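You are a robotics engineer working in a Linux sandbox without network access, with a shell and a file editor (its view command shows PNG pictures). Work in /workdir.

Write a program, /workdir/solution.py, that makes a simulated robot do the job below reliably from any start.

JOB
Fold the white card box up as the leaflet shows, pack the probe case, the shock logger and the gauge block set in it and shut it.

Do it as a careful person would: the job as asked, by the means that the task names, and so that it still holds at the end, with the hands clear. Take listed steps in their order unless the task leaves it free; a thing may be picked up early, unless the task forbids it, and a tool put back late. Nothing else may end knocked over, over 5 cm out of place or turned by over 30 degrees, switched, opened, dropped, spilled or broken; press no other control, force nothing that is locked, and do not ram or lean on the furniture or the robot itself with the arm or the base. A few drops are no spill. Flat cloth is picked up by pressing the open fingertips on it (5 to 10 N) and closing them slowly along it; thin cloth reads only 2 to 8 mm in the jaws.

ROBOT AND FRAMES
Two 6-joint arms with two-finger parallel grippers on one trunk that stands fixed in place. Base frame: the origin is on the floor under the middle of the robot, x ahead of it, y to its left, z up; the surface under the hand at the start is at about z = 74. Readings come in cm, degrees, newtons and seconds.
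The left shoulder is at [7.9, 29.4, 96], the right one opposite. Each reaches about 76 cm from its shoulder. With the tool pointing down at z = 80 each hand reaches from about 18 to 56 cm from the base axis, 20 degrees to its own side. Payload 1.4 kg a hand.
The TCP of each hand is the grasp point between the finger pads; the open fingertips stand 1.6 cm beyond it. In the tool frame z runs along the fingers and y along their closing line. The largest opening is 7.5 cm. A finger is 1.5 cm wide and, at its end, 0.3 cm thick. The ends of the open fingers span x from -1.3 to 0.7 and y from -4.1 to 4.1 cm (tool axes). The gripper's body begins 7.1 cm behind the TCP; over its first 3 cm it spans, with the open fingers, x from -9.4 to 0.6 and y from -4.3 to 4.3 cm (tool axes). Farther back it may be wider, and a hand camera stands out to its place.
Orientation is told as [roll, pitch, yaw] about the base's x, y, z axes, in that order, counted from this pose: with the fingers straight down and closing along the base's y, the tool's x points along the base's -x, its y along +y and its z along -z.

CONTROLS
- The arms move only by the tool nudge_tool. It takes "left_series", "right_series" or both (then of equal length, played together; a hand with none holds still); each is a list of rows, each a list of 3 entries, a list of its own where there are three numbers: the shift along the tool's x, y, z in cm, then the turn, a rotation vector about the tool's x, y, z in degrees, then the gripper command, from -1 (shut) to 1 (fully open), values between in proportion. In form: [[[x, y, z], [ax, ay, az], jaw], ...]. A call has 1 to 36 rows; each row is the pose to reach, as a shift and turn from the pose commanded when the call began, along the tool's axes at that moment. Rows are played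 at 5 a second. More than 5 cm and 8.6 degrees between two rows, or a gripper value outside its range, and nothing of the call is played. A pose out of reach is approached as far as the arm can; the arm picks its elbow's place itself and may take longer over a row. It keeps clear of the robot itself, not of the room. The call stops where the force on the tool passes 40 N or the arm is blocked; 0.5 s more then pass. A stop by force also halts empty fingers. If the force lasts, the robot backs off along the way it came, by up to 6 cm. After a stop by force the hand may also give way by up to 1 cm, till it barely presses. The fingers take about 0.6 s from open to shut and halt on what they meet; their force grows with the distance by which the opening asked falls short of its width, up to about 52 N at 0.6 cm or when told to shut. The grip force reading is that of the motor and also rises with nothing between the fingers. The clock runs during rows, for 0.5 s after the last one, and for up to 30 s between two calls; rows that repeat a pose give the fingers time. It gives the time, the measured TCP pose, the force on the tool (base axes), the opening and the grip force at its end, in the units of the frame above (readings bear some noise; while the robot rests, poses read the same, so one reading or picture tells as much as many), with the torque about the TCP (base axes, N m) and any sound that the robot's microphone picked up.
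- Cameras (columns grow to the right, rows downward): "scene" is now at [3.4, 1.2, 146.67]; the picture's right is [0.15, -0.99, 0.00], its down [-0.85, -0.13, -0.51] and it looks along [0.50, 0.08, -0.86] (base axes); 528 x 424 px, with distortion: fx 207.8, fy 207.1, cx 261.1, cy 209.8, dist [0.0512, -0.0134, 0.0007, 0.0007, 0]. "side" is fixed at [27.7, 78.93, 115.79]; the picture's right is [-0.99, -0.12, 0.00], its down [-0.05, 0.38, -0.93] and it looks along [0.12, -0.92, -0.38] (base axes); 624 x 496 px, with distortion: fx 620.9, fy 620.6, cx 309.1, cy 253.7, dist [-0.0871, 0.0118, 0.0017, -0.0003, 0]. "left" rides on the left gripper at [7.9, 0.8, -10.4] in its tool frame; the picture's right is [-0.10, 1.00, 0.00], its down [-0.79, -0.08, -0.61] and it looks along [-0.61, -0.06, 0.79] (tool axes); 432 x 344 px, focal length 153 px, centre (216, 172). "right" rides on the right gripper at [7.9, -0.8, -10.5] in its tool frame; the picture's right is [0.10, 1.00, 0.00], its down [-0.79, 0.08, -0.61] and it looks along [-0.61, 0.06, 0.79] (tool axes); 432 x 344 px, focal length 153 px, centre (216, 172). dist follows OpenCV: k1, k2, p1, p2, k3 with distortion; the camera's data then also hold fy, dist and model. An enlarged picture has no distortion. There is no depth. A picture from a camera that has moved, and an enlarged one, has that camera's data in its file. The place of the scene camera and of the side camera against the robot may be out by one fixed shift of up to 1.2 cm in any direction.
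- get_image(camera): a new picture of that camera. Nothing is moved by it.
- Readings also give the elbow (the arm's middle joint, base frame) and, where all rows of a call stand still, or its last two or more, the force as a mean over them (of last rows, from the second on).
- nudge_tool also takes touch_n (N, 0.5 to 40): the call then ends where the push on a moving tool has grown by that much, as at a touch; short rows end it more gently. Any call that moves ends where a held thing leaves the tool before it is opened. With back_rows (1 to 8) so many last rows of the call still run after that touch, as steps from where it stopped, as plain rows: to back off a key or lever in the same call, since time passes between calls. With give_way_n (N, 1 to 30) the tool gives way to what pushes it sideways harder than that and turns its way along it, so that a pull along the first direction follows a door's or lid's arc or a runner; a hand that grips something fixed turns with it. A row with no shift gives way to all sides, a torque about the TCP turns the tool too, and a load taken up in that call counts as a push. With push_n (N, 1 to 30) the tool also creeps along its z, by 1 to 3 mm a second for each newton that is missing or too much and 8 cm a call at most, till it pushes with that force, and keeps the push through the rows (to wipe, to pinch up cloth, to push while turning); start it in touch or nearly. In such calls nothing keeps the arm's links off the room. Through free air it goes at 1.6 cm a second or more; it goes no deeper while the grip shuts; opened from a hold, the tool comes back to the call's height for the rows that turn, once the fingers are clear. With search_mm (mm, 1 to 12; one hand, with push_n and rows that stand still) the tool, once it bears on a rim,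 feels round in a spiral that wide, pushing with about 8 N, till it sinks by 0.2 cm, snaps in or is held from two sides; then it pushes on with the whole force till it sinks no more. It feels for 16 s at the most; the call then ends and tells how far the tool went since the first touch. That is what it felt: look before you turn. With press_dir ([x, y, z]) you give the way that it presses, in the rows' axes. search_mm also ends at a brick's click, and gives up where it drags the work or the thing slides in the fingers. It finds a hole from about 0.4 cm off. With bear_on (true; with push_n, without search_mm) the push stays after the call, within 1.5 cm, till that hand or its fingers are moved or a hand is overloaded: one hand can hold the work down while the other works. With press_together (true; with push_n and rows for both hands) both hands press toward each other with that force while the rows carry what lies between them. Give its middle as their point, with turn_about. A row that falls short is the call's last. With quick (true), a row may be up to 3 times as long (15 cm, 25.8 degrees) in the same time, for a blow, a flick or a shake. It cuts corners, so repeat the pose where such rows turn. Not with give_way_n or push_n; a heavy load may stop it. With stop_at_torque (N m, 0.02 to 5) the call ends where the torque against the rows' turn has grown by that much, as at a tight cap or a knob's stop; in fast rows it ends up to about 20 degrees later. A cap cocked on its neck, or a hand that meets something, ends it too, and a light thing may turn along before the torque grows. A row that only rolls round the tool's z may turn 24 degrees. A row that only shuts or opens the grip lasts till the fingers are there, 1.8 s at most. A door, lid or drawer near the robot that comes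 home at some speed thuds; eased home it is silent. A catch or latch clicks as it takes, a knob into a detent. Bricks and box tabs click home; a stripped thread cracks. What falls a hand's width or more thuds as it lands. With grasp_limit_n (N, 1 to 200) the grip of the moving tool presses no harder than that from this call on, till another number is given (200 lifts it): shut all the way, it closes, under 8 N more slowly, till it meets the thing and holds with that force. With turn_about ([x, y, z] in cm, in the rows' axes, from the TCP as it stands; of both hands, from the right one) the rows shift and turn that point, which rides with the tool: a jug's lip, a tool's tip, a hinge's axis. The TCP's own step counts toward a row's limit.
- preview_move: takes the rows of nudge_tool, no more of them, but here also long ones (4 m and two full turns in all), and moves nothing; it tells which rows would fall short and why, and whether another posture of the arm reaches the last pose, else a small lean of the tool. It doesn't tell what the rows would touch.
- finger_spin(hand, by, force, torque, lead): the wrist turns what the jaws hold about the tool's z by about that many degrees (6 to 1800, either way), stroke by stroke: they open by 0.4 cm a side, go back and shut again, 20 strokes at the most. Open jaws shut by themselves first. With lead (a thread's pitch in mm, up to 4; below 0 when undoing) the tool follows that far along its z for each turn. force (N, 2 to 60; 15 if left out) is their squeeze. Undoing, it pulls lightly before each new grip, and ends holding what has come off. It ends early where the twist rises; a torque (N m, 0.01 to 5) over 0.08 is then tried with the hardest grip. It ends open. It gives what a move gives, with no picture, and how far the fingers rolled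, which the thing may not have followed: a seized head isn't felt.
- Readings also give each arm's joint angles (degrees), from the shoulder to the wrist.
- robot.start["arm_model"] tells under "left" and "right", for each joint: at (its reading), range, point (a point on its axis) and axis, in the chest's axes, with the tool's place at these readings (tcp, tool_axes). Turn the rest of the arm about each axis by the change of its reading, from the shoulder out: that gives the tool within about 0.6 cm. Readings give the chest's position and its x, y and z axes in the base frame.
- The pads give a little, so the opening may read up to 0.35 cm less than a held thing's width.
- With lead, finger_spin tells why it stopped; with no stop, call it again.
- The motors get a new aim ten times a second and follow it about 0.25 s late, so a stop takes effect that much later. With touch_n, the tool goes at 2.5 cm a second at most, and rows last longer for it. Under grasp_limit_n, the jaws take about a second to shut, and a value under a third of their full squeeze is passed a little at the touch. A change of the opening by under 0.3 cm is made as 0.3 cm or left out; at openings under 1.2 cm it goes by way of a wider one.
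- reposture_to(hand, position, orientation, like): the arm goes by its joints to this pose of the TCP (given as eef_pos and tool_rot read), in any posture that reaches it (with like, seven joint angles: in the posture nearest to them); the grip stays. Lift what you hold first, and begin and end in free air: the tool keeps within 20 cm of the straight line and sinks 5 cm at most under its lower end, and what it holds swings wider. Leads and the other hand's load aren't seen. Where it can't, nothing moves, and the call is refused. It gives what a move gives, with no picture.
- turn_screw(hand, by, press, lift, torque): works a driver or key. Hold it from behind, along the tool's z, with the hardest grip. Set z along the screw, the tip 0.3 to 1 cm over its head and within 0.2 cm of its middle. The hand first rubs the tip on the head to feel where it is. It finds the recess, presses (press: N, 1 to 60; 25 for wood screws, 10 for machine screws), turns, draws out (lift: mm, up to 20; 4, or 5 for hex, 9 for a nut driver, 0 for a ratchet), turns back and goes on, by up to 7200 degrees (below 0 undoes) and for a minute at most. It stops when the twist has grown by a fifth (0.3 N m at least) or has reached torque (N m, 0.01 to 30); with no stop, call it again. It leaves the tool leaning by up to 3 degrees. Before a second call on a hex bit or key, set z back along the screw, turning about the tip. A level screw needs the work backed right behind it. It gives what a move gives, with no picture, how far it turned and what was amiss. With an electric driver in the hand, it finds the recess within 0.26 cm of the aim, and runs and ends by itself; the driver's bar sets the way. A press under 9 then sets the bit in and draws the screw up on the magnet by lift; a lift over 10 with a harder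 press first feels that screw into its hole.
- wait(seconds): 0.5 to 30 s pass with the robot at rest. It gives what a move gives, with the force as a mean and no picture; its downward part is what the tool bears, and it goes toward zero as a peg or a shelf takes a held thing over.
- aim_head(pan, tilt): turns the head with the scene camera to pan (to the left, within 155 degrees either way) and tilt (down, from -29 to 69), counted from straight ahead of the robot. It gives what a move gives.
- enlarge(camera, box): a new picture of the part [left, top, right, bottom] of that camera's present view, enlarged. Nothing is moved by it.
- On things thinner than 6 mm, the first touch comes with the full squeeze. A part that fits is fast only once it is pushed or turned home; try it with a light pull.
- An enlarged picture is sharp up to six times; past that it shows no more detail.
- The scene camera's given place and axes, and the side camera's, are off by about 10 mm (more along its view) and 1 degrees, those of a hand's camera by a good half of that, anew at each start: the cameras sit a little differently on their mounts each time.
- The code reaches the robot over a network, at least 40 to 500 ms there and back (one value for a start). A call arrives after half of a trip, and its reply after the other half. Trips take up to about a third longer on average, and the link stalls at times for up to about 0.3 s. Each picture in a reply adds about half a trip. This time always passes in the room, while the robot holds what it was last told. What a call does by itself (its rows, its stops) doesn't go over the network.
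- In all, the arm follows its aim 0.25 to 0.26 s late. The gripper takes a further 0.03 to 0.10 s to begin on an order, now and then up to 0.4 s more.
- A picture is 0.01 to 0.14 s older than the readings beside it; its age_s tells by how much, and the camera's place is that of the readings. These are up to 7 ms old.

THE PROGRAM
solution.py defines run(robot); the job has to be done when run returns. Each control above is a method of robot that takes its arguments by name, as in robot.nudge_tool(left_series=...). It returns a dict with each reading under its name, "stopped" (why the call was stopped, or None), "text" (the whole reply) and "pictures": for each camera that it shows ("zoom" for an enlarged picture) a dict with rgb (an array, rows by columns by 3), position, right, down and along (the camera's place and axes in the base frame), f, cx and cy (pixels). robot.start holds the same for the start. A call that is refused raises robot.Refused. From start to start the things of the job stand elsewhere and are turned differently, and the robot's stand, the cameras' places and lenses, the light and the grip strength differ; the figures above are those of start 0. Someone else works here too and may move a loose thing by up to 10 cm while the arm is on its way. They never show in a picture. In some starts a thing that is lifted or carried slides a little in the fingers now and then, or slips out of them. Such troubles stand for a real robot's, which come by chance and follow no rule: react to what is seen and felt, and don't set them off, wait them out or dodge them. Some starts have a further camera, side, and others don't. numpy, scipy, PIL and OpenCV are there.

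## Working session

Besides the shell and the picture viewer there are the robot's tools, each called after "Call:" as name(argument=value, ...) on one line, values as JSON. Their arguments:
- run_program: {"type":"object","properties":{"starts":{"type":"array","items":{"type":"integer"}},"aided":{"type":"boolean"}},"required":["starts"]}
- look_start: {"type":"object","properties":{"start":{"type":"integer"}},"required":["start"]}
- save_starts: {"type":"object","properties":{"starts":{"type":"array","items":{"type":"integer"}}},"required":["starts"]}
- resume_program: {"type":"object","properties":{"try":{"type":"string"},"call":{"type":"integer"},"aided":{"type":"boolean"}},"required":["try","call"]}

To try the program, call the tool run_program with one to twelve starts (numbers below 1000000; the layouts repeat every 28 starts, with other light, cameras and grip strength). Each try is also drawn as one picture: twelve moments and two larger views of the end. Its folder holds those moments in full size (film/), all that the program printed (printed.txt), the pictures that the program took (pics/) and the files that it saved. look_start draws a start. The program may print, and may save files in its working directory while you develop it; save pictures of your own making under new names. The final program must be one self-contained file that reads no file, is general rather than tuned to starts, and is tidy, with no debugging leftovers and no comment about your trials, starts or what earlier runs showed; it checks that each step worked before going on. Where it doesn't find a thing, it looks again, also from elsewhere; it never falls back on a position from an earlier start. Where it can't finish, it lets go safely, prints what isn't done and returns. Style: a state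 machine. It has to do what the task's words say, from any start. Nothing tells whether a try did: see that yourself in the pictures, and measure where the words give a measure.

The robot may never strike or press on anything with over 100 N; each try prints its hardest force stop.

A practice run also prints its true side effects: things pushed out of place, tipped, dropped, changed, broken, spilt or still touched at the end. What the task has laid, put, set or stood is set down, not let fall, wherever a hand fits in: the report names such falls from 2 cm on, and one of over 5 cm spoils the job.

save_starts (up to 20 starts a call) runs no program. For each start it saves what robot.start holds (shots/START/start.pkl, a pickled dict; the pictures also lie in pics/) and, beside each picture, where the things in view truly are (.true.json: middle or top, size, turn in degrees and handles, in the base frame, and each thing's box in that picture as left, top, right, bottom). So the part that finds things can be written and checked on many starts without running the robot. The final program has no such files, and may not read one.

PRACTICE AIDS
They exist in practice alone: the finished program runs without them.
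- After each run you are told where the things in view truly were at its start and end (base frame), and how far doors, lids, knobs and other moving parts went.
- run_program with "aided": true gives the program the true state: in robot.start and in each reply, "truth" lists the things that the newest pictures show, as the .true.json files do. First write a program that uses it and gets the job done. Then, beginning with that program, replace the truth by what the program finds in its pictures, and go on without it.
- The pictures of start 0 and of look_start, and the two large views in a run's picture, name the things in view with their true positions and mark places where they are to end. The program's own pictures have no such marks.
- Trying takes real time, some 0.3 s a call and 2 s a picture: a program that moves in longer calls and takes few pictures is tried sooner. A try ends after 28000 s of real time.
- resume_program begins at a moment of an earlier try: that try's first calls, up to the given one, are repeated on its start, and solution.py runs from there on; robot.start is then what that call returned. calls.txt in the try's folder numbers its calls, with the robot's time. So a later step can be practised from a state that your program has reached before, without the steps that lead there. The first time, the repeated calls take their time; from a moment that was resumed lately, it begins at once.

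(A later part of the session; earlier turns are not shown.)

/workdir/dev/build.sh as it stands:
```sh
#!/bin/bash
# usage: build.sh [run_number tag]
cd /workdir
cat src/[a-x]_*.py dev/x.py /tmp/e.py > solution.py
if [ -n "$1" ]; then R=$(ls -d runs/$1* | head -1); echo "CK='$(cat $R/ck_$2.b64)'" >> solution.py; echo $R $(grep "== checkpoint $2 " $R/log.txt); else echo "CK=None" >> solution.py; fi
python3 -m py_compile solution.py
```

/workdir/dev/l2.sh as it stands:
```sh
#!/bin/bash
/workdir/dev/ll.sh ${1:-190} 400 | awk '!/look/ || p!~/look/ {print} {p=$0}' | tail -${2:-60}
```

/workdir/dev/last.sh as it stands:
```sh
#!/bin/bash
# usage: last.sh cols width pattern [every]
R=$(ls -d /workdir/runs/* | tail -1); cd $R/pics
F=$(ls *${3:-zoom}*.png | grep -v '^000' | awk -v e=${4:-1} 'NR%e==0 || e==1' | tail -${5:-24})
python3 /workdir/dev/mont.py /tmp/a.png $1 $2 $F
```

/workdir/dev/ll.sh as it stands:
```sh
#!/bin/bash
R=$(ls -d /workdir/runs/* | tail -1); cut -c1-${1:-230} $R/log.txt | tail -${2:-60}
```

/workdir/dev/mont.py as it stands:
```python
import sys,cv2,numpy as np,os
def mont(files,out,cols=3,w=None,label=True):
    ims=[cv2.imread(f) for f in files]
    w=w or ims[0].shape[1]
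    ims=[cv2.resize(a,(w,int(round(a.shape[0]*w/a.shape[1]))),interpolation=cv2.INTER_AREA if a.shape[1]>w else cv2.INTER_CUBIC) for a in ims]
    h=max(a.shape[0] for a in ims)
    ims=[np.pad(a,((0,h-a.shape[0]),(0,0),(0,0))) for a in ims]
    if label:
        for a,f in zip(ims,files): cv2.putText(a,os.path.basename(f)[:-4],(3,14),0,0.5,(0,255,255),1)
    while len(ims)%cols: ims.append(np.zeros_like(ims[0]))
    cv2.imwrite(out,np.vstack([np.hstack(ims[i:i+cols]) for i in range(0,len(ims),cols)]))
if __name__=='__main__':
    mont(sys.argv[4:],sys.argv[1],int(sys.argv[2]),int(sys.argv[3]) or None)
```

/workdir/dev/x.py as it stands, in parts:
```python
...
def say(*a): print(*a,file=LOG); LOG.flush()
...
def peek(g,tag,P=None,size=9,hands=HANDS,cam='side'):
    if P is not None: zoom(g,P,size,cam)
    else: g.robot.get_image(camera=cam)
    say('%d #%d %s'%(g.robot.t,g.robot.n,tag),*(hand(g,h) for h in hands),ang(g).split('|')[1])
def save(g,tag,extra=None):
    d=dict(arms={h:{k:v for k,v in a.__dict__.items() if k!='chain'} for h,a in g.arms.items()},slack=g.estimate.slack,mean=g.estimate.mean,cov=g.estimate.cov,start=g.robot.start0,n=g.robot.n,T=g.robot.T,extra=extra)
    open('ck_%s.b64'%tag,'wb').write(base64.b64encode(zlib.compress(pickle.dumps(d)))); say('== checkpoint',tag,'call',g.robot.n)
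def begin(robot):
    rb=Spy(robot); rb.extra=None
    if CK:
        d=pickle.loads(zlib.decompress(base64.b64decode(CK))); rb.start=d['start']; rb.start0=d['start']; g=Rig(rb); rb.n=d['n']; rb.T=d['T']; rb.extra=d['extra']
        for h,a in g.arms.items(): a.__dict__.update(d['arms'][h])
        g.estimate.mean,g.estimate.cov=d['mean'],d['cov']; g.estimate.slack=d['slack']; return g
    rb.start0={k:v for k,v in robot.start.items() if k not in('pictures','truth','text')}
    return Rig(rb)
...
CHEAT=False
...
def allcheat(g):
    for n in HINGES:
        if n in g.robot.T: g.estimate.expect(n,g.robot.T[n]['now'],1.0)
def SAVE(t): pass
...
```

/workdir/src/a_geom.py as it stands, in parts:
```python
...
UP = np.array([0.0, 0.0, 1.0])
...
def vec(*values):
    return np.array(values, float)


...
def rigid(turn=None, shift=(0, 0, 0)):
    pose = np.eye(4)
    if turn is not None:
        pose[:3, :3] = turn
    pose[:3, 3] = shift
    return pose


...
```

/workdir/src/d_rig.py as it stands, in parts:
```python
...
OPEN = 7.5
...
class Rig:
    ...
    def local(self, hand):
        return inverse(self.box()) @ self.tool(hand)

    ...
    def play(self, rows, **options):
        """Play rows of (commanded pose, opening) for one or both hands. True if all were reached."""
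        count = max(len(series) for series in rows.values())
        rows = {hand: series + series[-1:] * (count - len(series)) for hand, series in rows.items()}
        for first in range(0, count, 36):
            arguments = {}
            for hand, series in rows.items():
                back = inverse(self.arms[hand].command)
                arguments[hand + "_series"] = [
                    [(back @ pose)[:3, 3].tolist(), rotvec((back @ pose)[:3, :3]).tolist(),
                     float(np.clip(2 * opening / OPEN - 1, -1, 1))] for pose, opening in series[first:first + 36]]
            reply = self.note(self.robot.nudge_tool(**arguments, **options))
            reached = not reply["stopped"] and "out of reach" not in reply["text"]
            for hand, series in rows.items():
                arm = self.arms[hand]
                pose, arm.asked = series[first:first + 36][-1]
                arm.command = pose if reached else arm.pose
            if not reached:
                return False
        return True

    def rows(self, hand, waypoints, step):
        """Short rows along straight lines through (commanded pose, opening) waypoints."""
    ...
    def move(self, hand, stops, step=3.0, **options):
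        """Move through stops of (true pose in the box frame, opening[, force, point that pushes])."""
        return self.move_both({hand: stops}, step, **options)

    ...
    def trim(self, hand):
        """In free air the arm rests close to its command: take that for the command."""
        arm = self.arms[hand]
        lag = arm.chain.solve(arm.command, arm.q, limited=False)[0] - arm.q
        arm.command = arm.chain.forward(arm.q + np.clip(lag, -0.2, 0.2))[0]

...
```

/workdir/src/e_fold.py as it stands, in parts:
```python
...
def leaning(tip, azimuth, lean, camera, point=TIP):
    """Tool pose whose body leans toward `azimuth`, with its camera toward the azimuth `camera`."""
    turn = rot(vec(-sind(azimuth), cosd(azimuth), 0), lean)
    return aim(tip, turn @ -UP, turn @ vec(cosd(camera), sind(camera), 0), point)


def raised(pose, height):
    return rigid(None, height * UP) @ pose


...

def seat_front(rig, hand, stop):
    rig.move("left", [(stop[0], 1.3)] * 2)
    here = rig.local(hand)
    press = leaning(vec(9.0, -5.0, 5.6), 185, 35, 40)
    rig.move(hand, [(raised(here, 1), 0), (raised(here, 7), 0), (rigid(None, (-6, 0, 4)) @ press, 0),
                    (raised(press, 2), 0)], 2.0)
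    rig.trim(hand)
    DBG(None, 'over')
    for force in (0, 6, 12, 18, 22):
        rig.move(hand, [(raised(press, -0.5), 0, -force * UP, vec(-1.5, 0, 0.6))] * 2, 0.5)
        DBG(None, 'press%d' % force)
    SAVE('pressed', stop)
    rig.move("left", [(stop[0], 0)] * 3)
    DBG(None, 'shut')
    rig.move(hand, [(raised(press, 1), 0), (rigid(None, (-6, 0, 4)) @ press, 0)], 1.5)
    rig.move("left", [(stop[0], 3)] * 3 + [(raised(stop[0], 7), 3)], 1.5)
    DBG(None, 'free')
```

View /tmp/a.png

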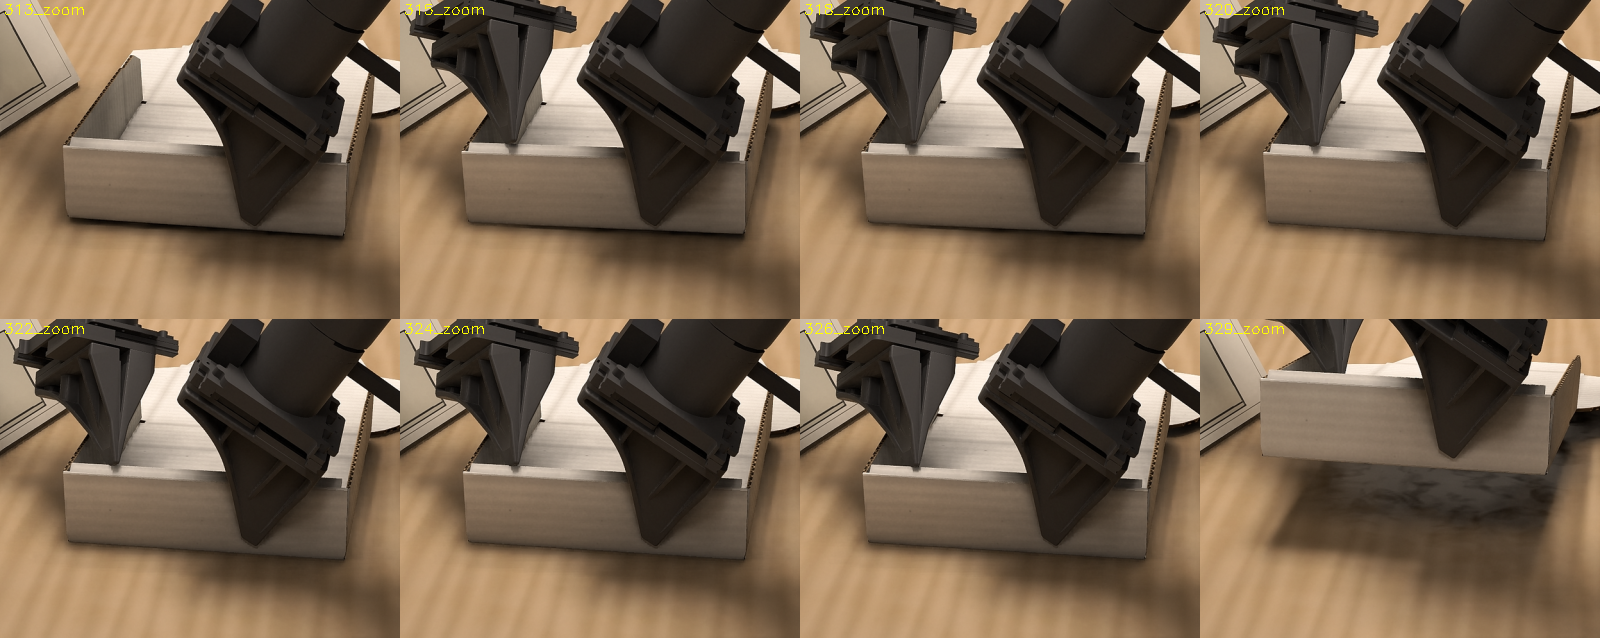

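```bash
cd /workdir
python3 - <<'E'
s=open('src/e_fold.py').read()
a=s.index("def seat_front")
s=s[:a]+'''def seat_front(rig, hand, stop):
    rig.move("left", [(stop[0], 1.4, -6 * UP)] * 2)
    here = rig.local(hand)
    press = leaning(vec(9.5, -4.5, 4.9), 185, 22, 30)
    rig.move(hand, [(raised(here, 1), 0), (raised(here, 7), 0), (rigid(None, (-6, 0, 5)) @ press, 0),
                    (raised(press, 2.5), 0)], 2.0)
    rig.move(hand, [(raised(press, 2.5), 0)])
    rig.trim(hand)
    DBG(None, 'over')
    for force in ((0, 0, 0), (0, 0, -8), (-4, 0, -12), (-8, 0, -14), (-12, 0, -16), (-12, 0, -22)):
        rig.move(hand, [(press, 0, vec(*force), vec(-1.5, 0, 0.6))] * 2, 0.5)
        DBG(None, 'press%s' % (force,))
    SAVE('pressed', stop)
    rig.move("left", [(stop[0], 0)] * 3)
    DBG(None, 'shut')
    rig.move(hand, [(raised(press, 1.5), 0), (rigid(None, (-6, 0, 5)) @ press, 0)], 1.5)
    rig.move("left", [(stop[0], OPEN)] * 4 + [(raised(stop[0], 7), OPEN)], 1.5)
    DBG(None, 'free')
'''
open('src/e_fold.py','w').write(s)
E
cat > /tmp/e.py <<'E'
def run(robot):
    global DBG,CHEAT,SAVE
    g=begin(robot); rb=g.robot; CHEAT=True; allcheat(g); SAVE=lambda t,x=None: save(g,t,x)
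    DBG=lambda s,t: say('      ',t) if s=='work' else peek(g,t,vec(8,-4,5),6)
    seat_front(g,'right',rb.extra)
    save(g,'front')
E
dev/build.sh 051 rolled
```

```text
runs/051_start0 == checkpoint rolled call 264
```

Call:
resume_program(try="051_start0", call=264, aided=true)

```text
start 0: the program ran to its end; ended at 531 s after 22 calls; force stops 0; side effects: none; picture: runs/052_start0/film.png
truly, at the start (base frame, cm): white card box middle [39.1, -13.5, 74.1], turned 180.0 degrees; probe case middle [40.9, 23.1, 75.4], turned -91.0 degrees; white card box inside top [39.1, -13.7, 74.3], turned 180.0 degrees; shock logger middle [33.2, 22.9, 75.4], turned -84.0 degrees; gauge block set middle [48.6, 23.4, 75.3], turned -86.0 degrees; white card box right front ear middle [27.6, -2.6, 74.1], turned to -0.0 degrees (shut 90.0, open 0.0); white card box right side middle [27.5, -13.4, 74.1], turned to 0.0 degrees (shut 90.0, open 0.0); white card box front wall middle [39.2, -2.9, 74.1], turned to -0.0 degrees (shut 90.0, open 0.0); white card box wall top middle [39.2, -0.1, 74.1], turned to -0.0 degrees (shut 90.0, open 0.0); goods tray middle [40.9, 23.1, 74.5], turned -88.0 degrees; white card box inner wall middle [39.2, 2.7, 74.1], turned to 0.0 degrees (shut 90.0, open 0.0); white card box right back ear middle [27.4, -24.0, 74.1], turned to 0.0 degrees (shut 90.0, open 0.0); white card box back wall middle [39.0, -24.1, 74.1], turned to -0.0 degrees (shut 90.0, open 0.0); white card box left front ear middle [50.8, -2.8, 74.1], turned to -0.0 degrees (shut 90.0, open 0.0); white card box left side middle [50.7, -13.6, 74.1], turned to 0.0 degrees (shut 90.0, open 0.0); white card box right lid wing middle [28.3, -34.4, 74.1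], turned to 0.0 degrees (shut 90.0, open 0.0)
truly, at the end (base frame, cm): white card box middle [41.3, -14.4, 74.2], turned 179.0 degrees; probe case middle [40.9, 23.1, 75.4], turned -91.0 degrees; white card box inside top [41.3, -14.6, 74.3], turned 179.0 degrees; shock logger middle [33.2, 22.9, 75.4], turned -84.0 degrees; gauge block set middle [48.6, 23.4, 75.3], turned -86.0 degrees; white card box inner wall middle [41.4, -5.7, 79.5], turned to 78.5 degrees (shut 90.0, open 0.0); white card box wall top middle [41.4, -3.4, 78.5], turned to 29.9 degrees (shut 90.0, open 0.0); white card box right front ear middle [34.7, -6.0, 77.0], turned to 81.2 degrees (shut 90.0, open 0.0); white card box front wall middle [41.4, -4.8, 76.2], turned to 55.0 degrees (shut 90.0, open 0.0); white card box left side middle [50.8, -14.5, 76.6], turned to 80.8 degrees (shut 90.0, open 0.0); white card box left front ear middle [48.1, -6.2, 77.0], turned to 81.2 degrees (shut 90.0, open 0.0); white card box right side middle [31.7, -14.2, 76.6], turned to 80.8 degrees (shut 90.0, open 0.0); white card box left back ear middle [50.6, -25.1, 76.6], turned to -0.1 degrees (shut 90.0, open 0.0); white card box back wall middle [41.1, -25.0, 74.2], turned to -0.0 degrees (shut 90.0, open 0.0); white card box right back ear middle [31.5, -24.8, 76.6], turned to -0.6 degrees (shut 90.0, open 0.0); leaflet middle [70.9, -15.2, 87.3], turned -106.0 degrees
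truly, parts that move: white card box right front ear turns from 90 (shut) to 0 (open) degrees: -0 at the start, -0 to 95.2 on the way, 81.2 at the end; white card box right side turns from 90 (shut) to 0 (open) degrees: 0 at the start, 0 to 88.3 on the way, 80.8 at the end; white card box front wall turns from 90 (shut) to 0 (open) degrees: -0 at the start, -0 to 90.6 on the way, 55 at the end; white card box wall top turns from 90 (shut) to 0 (open) degrees: -0 at the start, -0 to 59.3 on the way, 29.9 at the end; white card box inner wall turns from 90 (shut) to 0 (open) degrees: 0 at the start, 0 to 130.4 on the way, 78.5 at the end; white card box right back ear turns from 90 (shut) to 0 (open) degrees: 0 at the start, -0.7 to 0 on the way, -0.6 at the end; white card box back wall turns from 90 (shut) to 0 (open) degrees: -0 at the start, -1.8 to 0.3 on the way, -0 at the end; white card box left front ear turns from 90 (shut) to 0 (open) degrees: -0 at the start, -0 to 95.9 on the way, 81.2 at the end
```

```bash
cd /workdir && dev/l2.sh 240 60;  dev/last.sh 3 400 zoom 1 9
```

```text
500 #269 over l tips [8.4 2.3 0.5] [6.9 2.3 0.6] w1.4 g2 F[2 2 6] r tips [ 7.7 -8.3 16.7] [ 7.7 -8.3 16.7] w0.0 g36 F[-1  2  0]  F=90 T=51(55) I=122 s+=88 fe+=90 s-=88 fe-=90
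507 #271 press(0, 0, 0) l tips [8.4 2.3 0.5] [6.9 2.3 0.6] w1.4 g2 F[1 0 5] r tips [ 8.3 -6.   5.5] [ 8.3 -6.   5.5] w0.0 g36 F[-1  1  2]  F=90 T=51(55) I=122 s+=88 fe+=90 s-=88 fe-=90
510 #273 press(0, 0, -8) l tips [8.4 2.3 0.5] [6.9 2.3 0.6] w1.4 g2 F[2 1 6] r tips [ 8.2 -6.   5.4] [ 8.2 -6.   5.4] w0.0 g36 F[ 0 -3  8]  F=90 T=51(55) I=121 s+=88 fe+=90 s-=88 fe-=90
513 #275 press(-4, 0, -12) l tips [8.4 2.3 0.5] [6.9 2.3 0.6] w1.4 g3 F[1 1 4] r tips [ 7.8 -6.   5.3] [ 7.8 -6.   5.3] w0.0 g36 F[ 0  2 13]  F=90 T=52 I=121 s+=88 fe+=90 s-=88 fe-=90
515 #277 press(-8, 0, -14) l tips [8.4 2.3 0.5] [6.9 2.3 0.6] w1.4 g2 F[2 1 6] r tips [ 7.7 -6.   5.2] [ 7.7 -6.   5.2] w0.0 g36 F[ 4  1 15]  F=90 T=52 I=120 s+=88 fe+=90 s-=88 fe-=90
518 #279 press(-12, 0, -16) l tips [8.4 2.3 0.4] [7.  2.3 0.5] w1.4 g2 F[2 1 5] r tips [ 3.3 -4.4  1. ] [ 3.3 -4.4  1. ] w0.0 g36 F[ 2  0 11]  F=90 T=52 I=120 s+=88 fe+=90 s-=88 fe-=90
520 #281 press(-12, 0, -22) l tips [8.4 2.3 0.4] [7.  2.3 0.5] w1.4 g3 F[1 1 4] r tips [ 2.7 -4.1  0.6] [ 2.7 -4.1  0.6] w0.0 g36 F[ 4  2 16]  F=90 T=52 I=121 s+=88 fe+=90 s-=88 fe-=90
== checkpoint pressed call 281
522 #283 shut l tips [8.3 2.2 0.6] [7.4 2.2 0.7] w0.9 g52 F[-3 -3 -3] r tips [ 2.7 -4.   0.6] [ 2.7 -4.   0.6] w0.0 g36 F[ 4  2 17]  F=91 T=57 I=122 s+=88 fe+=90 s-=88 fe-=90
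530 #286 free l tips [10.9  2.   7.6] [3.5 2.  8.4] w7.5 g0 F[-3 -3 -2] r tips [ 2.8 -5.3  9.6] [ 2.8 -5.3  9.6] w0.0 g36 F[ 0 -1  0]  F=55(90) T=30(55) I=78(120) s+=81(88) fe+=81(90) s-=81(88) fe-=81(90)
== checkpoint front call 286
```

View /tmp/a.png

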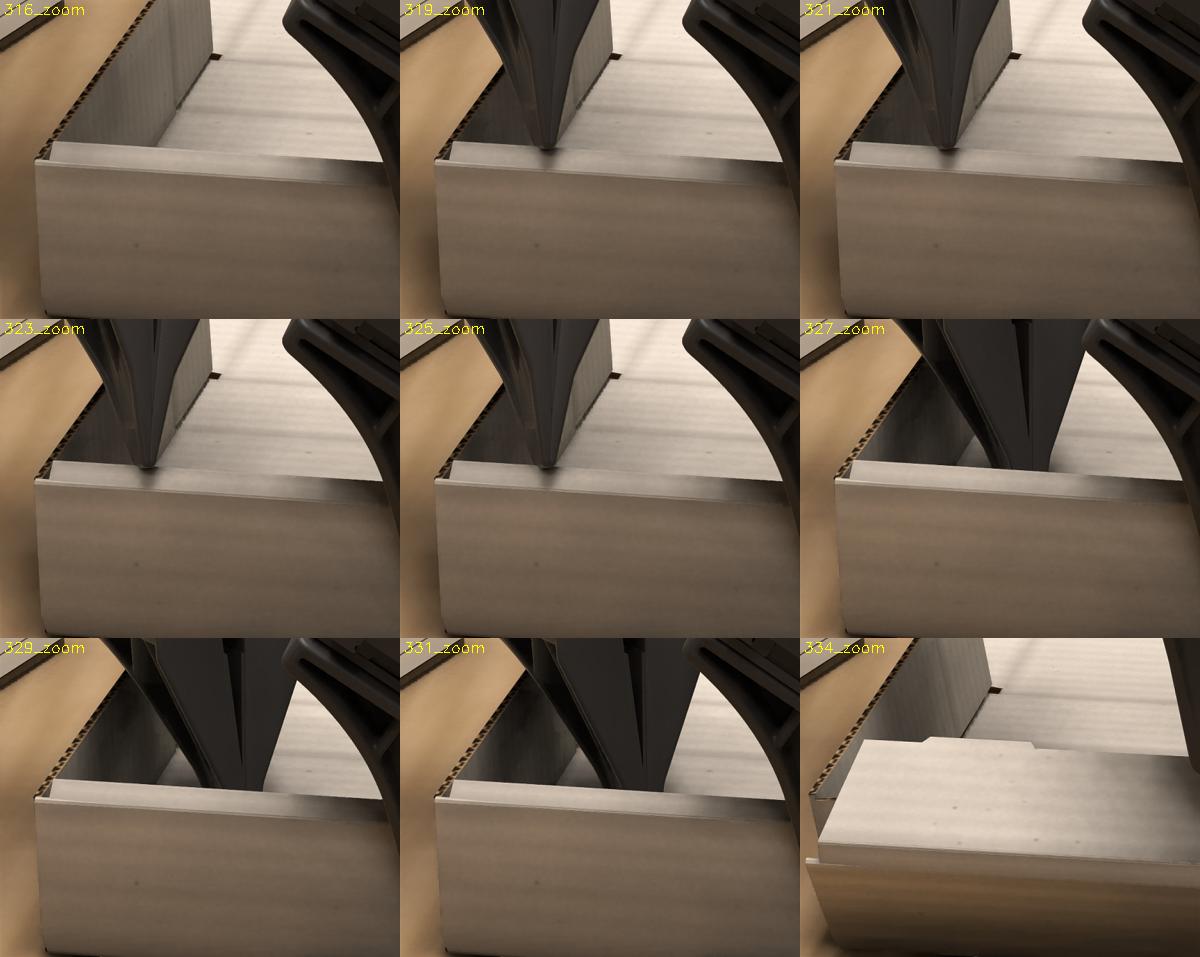

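```bash
cd /workdir
python3 - <<'E'
s=open('src/d_rig.py').read()
s=s.replace('''            if not reached:
                return False
        return True

    def rows''','''            if reply["stopped"]:
                for arm in self.arms.values():
                    arm.command = arm.pose
            if not reached:
                return False
        return True

    def rows''')
open('src/d_rig.py','w').write(s)
s=open('src/e_fold.py').read()
s=s.replace("press = leaning(vec(9.5, -4.5, 4.9), 185, 22, 30)","press = leaning(vec(11.2, -3.5, 4.2), 185, 15, 30)")
s=s.replace("(-12, 0, -16), (-12, 0, -22))","(-10, 0, -20))")
open('src/e_fold.py','w').write(s)
E
sed -i "s/    seat_front(g/    g.arms['right'].command=g.arms['right'].pose\n    seat_front(g/" /tmp/e.py
dev/build.sh 051 rolled
```

```text
runs/051_start0 == checkpoint rolled call 264
```

Call:
resume_program(try="051_start0", call=264, aided=true)

```text
start 0: the program ran to its end; ended at 512 s after 20 calls; force stops 0; side effects: cal box is still touched; cal box inner is still touched; picture: runs/053_start0/film.png
truly, at the start (base frame, cm): white card box middle [39.1, -13.5, 74.1], turned 180.0 degrees; probe case middle [40.9, 23.1, 75.4], turned -91.0 degrees; white card box inside top [39.1, -13.7, 74.3], turned 180.0 degrees; shock logger middle [33.2, 22.9, 75.4], turned -84.0 degrees; gauge block set middle [48.6, 23.4, 75.3], turned -86.0 degrees; white card box right front ear middle [27.6, -2.6, 74.1], turned to -0.0 degrees (shut 90.0, open 0.0); white card box right side middle [27.5, -13.4, 74.1], turned to 0.0 degrees (shut 90.0, open 0.0); white card box front wall middle [39.2, -2.9, 74.1], turned to -0.0 degrees (shut 90.0, open 0.0); white card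 box wall top middle [39.2, -0.1, 74.1], turned to -0.0 degrees (shut 90.0, open 0.0); goods tray middle [40.9, 23.1, 74.5], turned -88.0 degrees; white card box inner wall middle [39.2, 2.7, 74.1], turned to 0.0 degrees (shut 90.0, open 0.0); white card box right back ear middle [27.4, -24.0, 74.1], turned to 0.0 degrees (shut 90.0, open 0.0); white card box back wall middle [39.0, -24.1, 74.1], turned to -0.0 degrees (shut 90.0, open 0.0); white card box left front ear middle [50.8, -2.8, 74.1], turned to -0.0 degrees (shut 90.0, open 0.0); white card box left side middle [50.7, -13.6, 74.1], turned to 0.0 degrees (shut 90.0, open 0.0); white card box right lid wing middle [28.3, -34.4, 74.1], turned to 0.0 degrees (shut 90.0, open 0.0)
truly, at the end (base frame, cm): white card box middle [40.8, -13.0, 74.1], turned 177.0 degrees; probe case middle [40.9, 23.1, 75.4], turned -91.0 degrees; white card box inside top [40.8, -13.2, 74.3], turned 177.0 degrees; shock logger middle [33.2, 22.9, 75.4], turned -84.0 degrees; gauge block set middle [48.6, 23.4, 75.3], turned -86.0 degrees; white card box right front ear middle [34.9, -4.9, 76.7], turned to 89.4 degrees (shut 90.0, open 0.0); white card box front wall middle [41.2, -4.8, 76.6], turned to 87.8 degrees (shut 90.0, open 0.0); white card box inner wall middle [41.1, -6.5, 77.7], turned to 108.7 degrees (shut 90.0, open 0.0); white card box wall top middle [41.2, -4.9, 79.3], turned to 36.3 degrees (shut 90.0, open 0.0); white card box right side middle [31.6, -12.6, 76.6], turned to 87.3 degrees (shut 90.0, open 0.0); white card box left side middle [50.1, -13.5, 76.6], turned to 87.3 degrees (shut 90.0, open 0.0); white card box left back ear middle [49.6, -24.0, 76.6], turned to -0.1 degrees (shut 90.0, open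 0.0); white card box back wall middle [40.3, -23.6, 74.1], turned to 0.0 degrees (shut 90.0, open 0.0); white card box right back ear middle [31.0, -23.1, 76.6], turned to -0.6 degrees (shut 90.0, open 0.0); white card box lid middle [39.8, -33.7, 74.1], turned to -0.0 degrees (shut 90.0, open 0.0); white card box left lid wing middle [50.4, -34.5, 74.2], turned to 0.3 degrees (shut 90.0, open 0.0)
truly, parts that move: white card box right front ear turns from 90 (shut) to 0 (open) degrees: -0 at the start, -0 to 90 on the way, 89.4 at the end; white card box right side turns from 90 (shut) to 0 (open) degrees: 0 at the start, 0 to 88.1 on the way, 87.3 at the end; white card box front wall turns from 90 (shut) to 0 (open) degrees: -0 at the start, -0 to 90.6 on the way, 87.8 at the end; white card box wall top turns from 90 (shut) to 0 (open) degrees: -0 at the start, -0 to 58.2 on the way, 36.3 at the end; white card box inner wall turns from 90 (shut) to 0 (open) degrees: 0 at the start, 0 to 122.7 on the way, 108.7 at the end; white card box right back ear turns from 90 (shut) to 0 (open) degrees: 0 at the start, -0.7 to 0 on the way, -0.6 at the end; white card box back wall turns from 90 (shut) to 0 (open) degrees: -0 at the start, -1.3 to -0 on the way, 0 at the end; white card box left front ear turns from 90 (shut) to 0 (open) degrees: -0 at the start, -0 to -0 on the way, -0 at the end
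```

```bash
cd /workdir && dev/l2.sh 240 60;  dev/last.sh 4 330 zoom 1 8
```

```text
   >> right hand out of reach, approached as far as the arm can: row 15 (row 15: the arm would meet the other arm; short by 0.6 cm and 5.0 degrees)
   >> right hand out of reach, approached as far as the arm can: row 1 (row 1: the arm would meet the other arm; short by 2.9 cm and 7.0 degrees)
498 #269 over l tips [8.4 2.4 0.5] [7.  2.3 0.6] w1.4 g2 F[2 1 6] r tips [ 1.7 -4.   8.9] [ 1.7 -4.   8.9] w0.0 g36 F[0 1 0]  F=90 T=51(55) I=122 s+=88 fe+=90 s-=88 fe-=90?
   >> right hand out of reach, approached as far as the arm can: row 1 (row 1: the arm would meet the other arm; short by 0.5 cm and 1.0 degrees)
500 #271 press(0, 0, 0) l tips [8.4 2.4 0.5] [7.  2.3 0.6] w1.4 g2 F[2 1 5] r tips [ 1.7 -4.   8.9] [ 1.7 -4.   8.9] w0.0 g36 F[0 0 1]  F=90 T=51(55) I=122 s+=88 fe+=90 s-=88 fe-=90?
   >> right hand out of reach, approached as far as the arm can: row 1 (row 1: the arm would meet the other arm; short by 0.5 cm and 1.0 degrees)
501 #273 press(0, 0, -8) l tips [8.4 2.4 0.5] [7.  2.3 0.6] w1.4 g2 F[1 2 6] r tips [ 1.7 -4.   8.9] [ 1.7 -4.   8.9] w0.0 g36 F[-1  1  0]  F=90 T=51(55) I=122 s+=88 fe+=90 s-=88 fe-=90?
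   >> right hand out of reach, approached as far as the arm can: row 1 (row 1: the arm would meet the other arm; short by 0.5 cm and 1.0 degrees)
503 #275 press(-4, 0, -12) l tips [8.4 2.4 0.5] [7.  2.3 0.6] w1.4 g3 F[3 2 6] r tips [ 1.7 -4.   8.9] [ 1.7 -4.   8.9] w0.0 g36 F[0 1 2]  F=90 T=51(55) I=122 s+=88 fe+=90 s-=88 fe-=90?
   >> right hand out of reach, approached as far as the arm can: row 1 (row 1: the arm would meet the other arm; short by 0.5 cm and 1.0 degrees)
505 #277 press(-8, 0, -14) l tips [8.4 2.4 0.5] [7.  2.3 0.6] w1.4 g3 F[2 1 5] r tips [ 1.7 -4.   8.9] [ 1.7 -4.   8.9] w0.0 g37 F[-1  1 -1]  F=90 T=51(55) I=122 s+=88 fe+=90 s-=88 fe-=90?
   >> right hand out of reach, approached as far as the arm can: row 1 (row 1: the arm would meet the other arm; short by 0.5 cm and 1.0 degrees)
506 #279 press(-10, 0, -20) l tips [8.4 2.4 0.5] [6.9 2.3 0.6] w1.4 g2 F[2 2 6] r tips [ 1.7 -4.   8.9] [ 1.7 -4.   8.9] w0.0 g36 F[0 1 0]  F=90 T=51(55) I=122 s+=88 fe+=90 s-=88 fe-=90?
== checkpoint pressed call 279
   >> left hand out of reach, approached as far as the arm can: row 1 (row 1: the arm would meet the other arm; short by 1.8 cm and 3.0 degrees)
508 #281 shut l tips [8.3 2.3 0.5] [7.4 2.3 0.6] w0.9 g24 F[1 0 6] r tips [ 1.8 -4.   8.9] [ 1.8 -4.   8.9] w0.0 g36 F[-1  0  0]  F=91 T=57 I=122 s+=88 fe+=90 s-=88 fe-=90?
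   >> right hand out of reach, approached as far as the arm can: row 1 (row 1: the arm would meet the other arm; short by 1.3 cm and 3.0 degrees)
   >> left hand out of reach, approached as far as the arm can: row 1 (row 1: the arm would meet the other arm; short by 0.8 cm and 2.0 degrees)
510 #284 free l tips [8.6 2.5 0.3] [4.9 2.4 0.6] w3.7 g1 F[1 1 6] r tips [ 1.  -4.   8.9] [ 1.  -4.   8.9] w0.0 g36 F[0 1 0]  F=88 T=36(55) I=109(120) s+=87 fe+=89 s-=87 fe-=90?
== checkpoint front call 284
```

View /tmp/a.png

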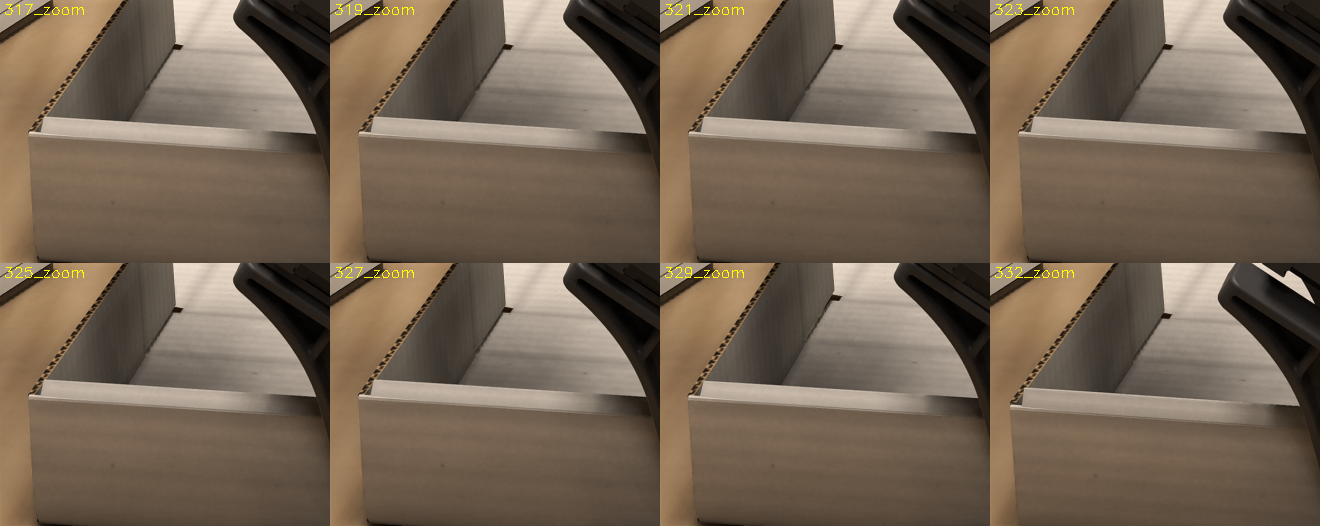

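```bash
cd /workdir
awk '/checkpoint ears/{f=1} f' runs/039_start0/log.txt | cut -c1-150 | awk '!/look/ || p!~/look/ {print} {p=$0}'; echo; cut -c1-150 runs/042_start0/log.txt | awk '!/look/ || p!~/look/ {print} {p=$0}' | head -12
```

```text
== checkpoint ears call 146
276 #148 look r m0.54/81 box 40.8 -14.5 y90 t0 (-0.1 +0.4 +0)| s+=76(79) fe+=77(0) s-=73(79) fe-=71(57)
290 #153 held r tips [17.5  1.9  2.2] [13.7  1.9  0.2] w4.4 g11 F[ 3  1 14]  T=8(0) I=24(0) s+=76(79) fe+=77(0) s-=73(79) fe-=71(57)
294 #156 look r m0.55/83 box 40.9 -14.5 y90 t0 (-0.3 +0.3 +0)| T=0(6) I=6(-1) s+=76(79) fe+=76(0) s-=73(79) fe-=71(58)
309 #161 held r tips [16.8  2.4  3. ] [13.2  2.4  0. ] w4.7 g9 F[ 3  2 14]  T=14(5) I=38(0) s+=76(79) fe+=76(0) s-=73(79) fe-=71(58)
314 #164 look r m0.48/74 box 40.9 -15.0 y89 t0 (-0.3 +0.8 +1)| T=4(15) I=16(0) s+=76(79) fe+=76(0) s-=73(79) fe-=71(58)
329 #169 held r tips [16.6  2.5  2.8] [13.4  2.4  0.1] w4.2 g6 F[ 1  1 17]  T=11(15) I=55(3) s+=76(79) fe+=76(0) s-=73(79) fe-=71(58)
333 #172 look r m0.55/89 box 41.2 -14.9 y88 t0 (+0.3 +0.0 +1)| T=3(15) I=26(4) s+=76(79) fe+=76(0) s-=73(79) fe-=71(58)
348 #177 held r tips [13.6  1.7  0.2] [13.4  1.7  0. ] w0.2 g40 F[ 0  0 13]  T=13 I=116(5) s+=76 fe+=76(0) s-=73(79) fe-=71(58)
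353 #180 look r m0.57/92 box 41.2 -15.1 y88 t0 (+0.7 -0.1 +0)| T=6(54) I=62(7) s+=76 fe+=76(0) s-=73(79) fe-=71(58)
365 #185 135 r tips [11.3  1.   2.3] [10.1  1.1  0. ] w2.6 g0 F[ 3  0 14]  T=11(54) I=130(7) s+=76 fe+=77(0) s-=73(79) fe-=73(58)
371 #187 crushed r tips [11.6  1.1  1.3] [10.4  1.2  0.9] w1.2 g23 F[-4  3 18]  T=2(54) I=144(7) s+=76(79) fe+=77(0) s-=72(79) fe-=75(58)
377 #190 look r m0.57/92 box 41.2 -15.4 y88 t0 (+0.9 -0.2 +0)| T=6(72) I=83(9) s+=76(79) fe+=77(0) s-=72(79) fe-=71(58)
== checkpoint hook call 190

276 #148 look r m0.77/116 box 40.8 -14.5 y90 t0 (+0.2 +0.5 +1)| s+=76 fe+=77 s-=73 fe-=71
== checkpoint hold call 179
360 #181 look l m0.79/137 box 41.3 -16.9 y89 t0 (+0.2 -0.1 +1)| T=23 I=42 s+=76 fe+=76 s-=73 fe-=70
364 #184 press l tips [13.2  1.2  0.5] [7.4 1.2 5.2] w7.5 g0 F[ 4  3 -1]  F=4(0) T=23 I=42 s+=76 fe+=76 s-=73 fe-=70
366 #186 lift l tips [13.1  1.2  0.9] [7.3 1.2 5.6] w7.5 g0 F[ 3 -1 -2]  F=8(0) T=23 I=42 s+=76 fe+=76 s-=73 fe-=70
368 #188 under l tips [13.1  1.2  1.1] [7.1 1.1 5.5] w7.5 g0 F[ 7  2 -1]  F=10(0) T=23 I=42 s+=76 fe+=76 s-=73 fe-=70
371 #190 raised l tips [12.7  1.3  1.8] [6.3 1.  5.6] w7.5 g0 F[12  5  0]  F=18(0) T=26 I=42 s+=76 fe+=76 s-=73 fe-=70
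== checkpoint raised call 190
   >> stopped in row 7 (left hand): the held thing left the tool; the commanded pose is now the measured one
374 #192 above l tips [11.1  1.   1.1] [8.9 0.8 4.5] w4.0 g1 F[ 1  1 -1]  F=19(0) T=17(23) I=34(42) s+=76 fe+=76 s-=73 fe-=70
377 #194 h95 [6.1 1.  6. ] l tips [10.7  1.1  2.1] [7.8 1.1 4.4] w3.7 g1 F[ 2  0 -1]  F=31(0) T=18(23) I=34(42) B=3 s+=76 fe+=76 s-=73 fe-=70
379 #196 h110 [6.2 1.  5.3] l tips [10.9  1.1  1.9] [8.1 1.1 3.8] w3.4 g1 F[ 3  1 -1]  F=30(0) T=20(23) I=34(42) B=3 s+=76 fe+=76 s-=73 fe-=70
```

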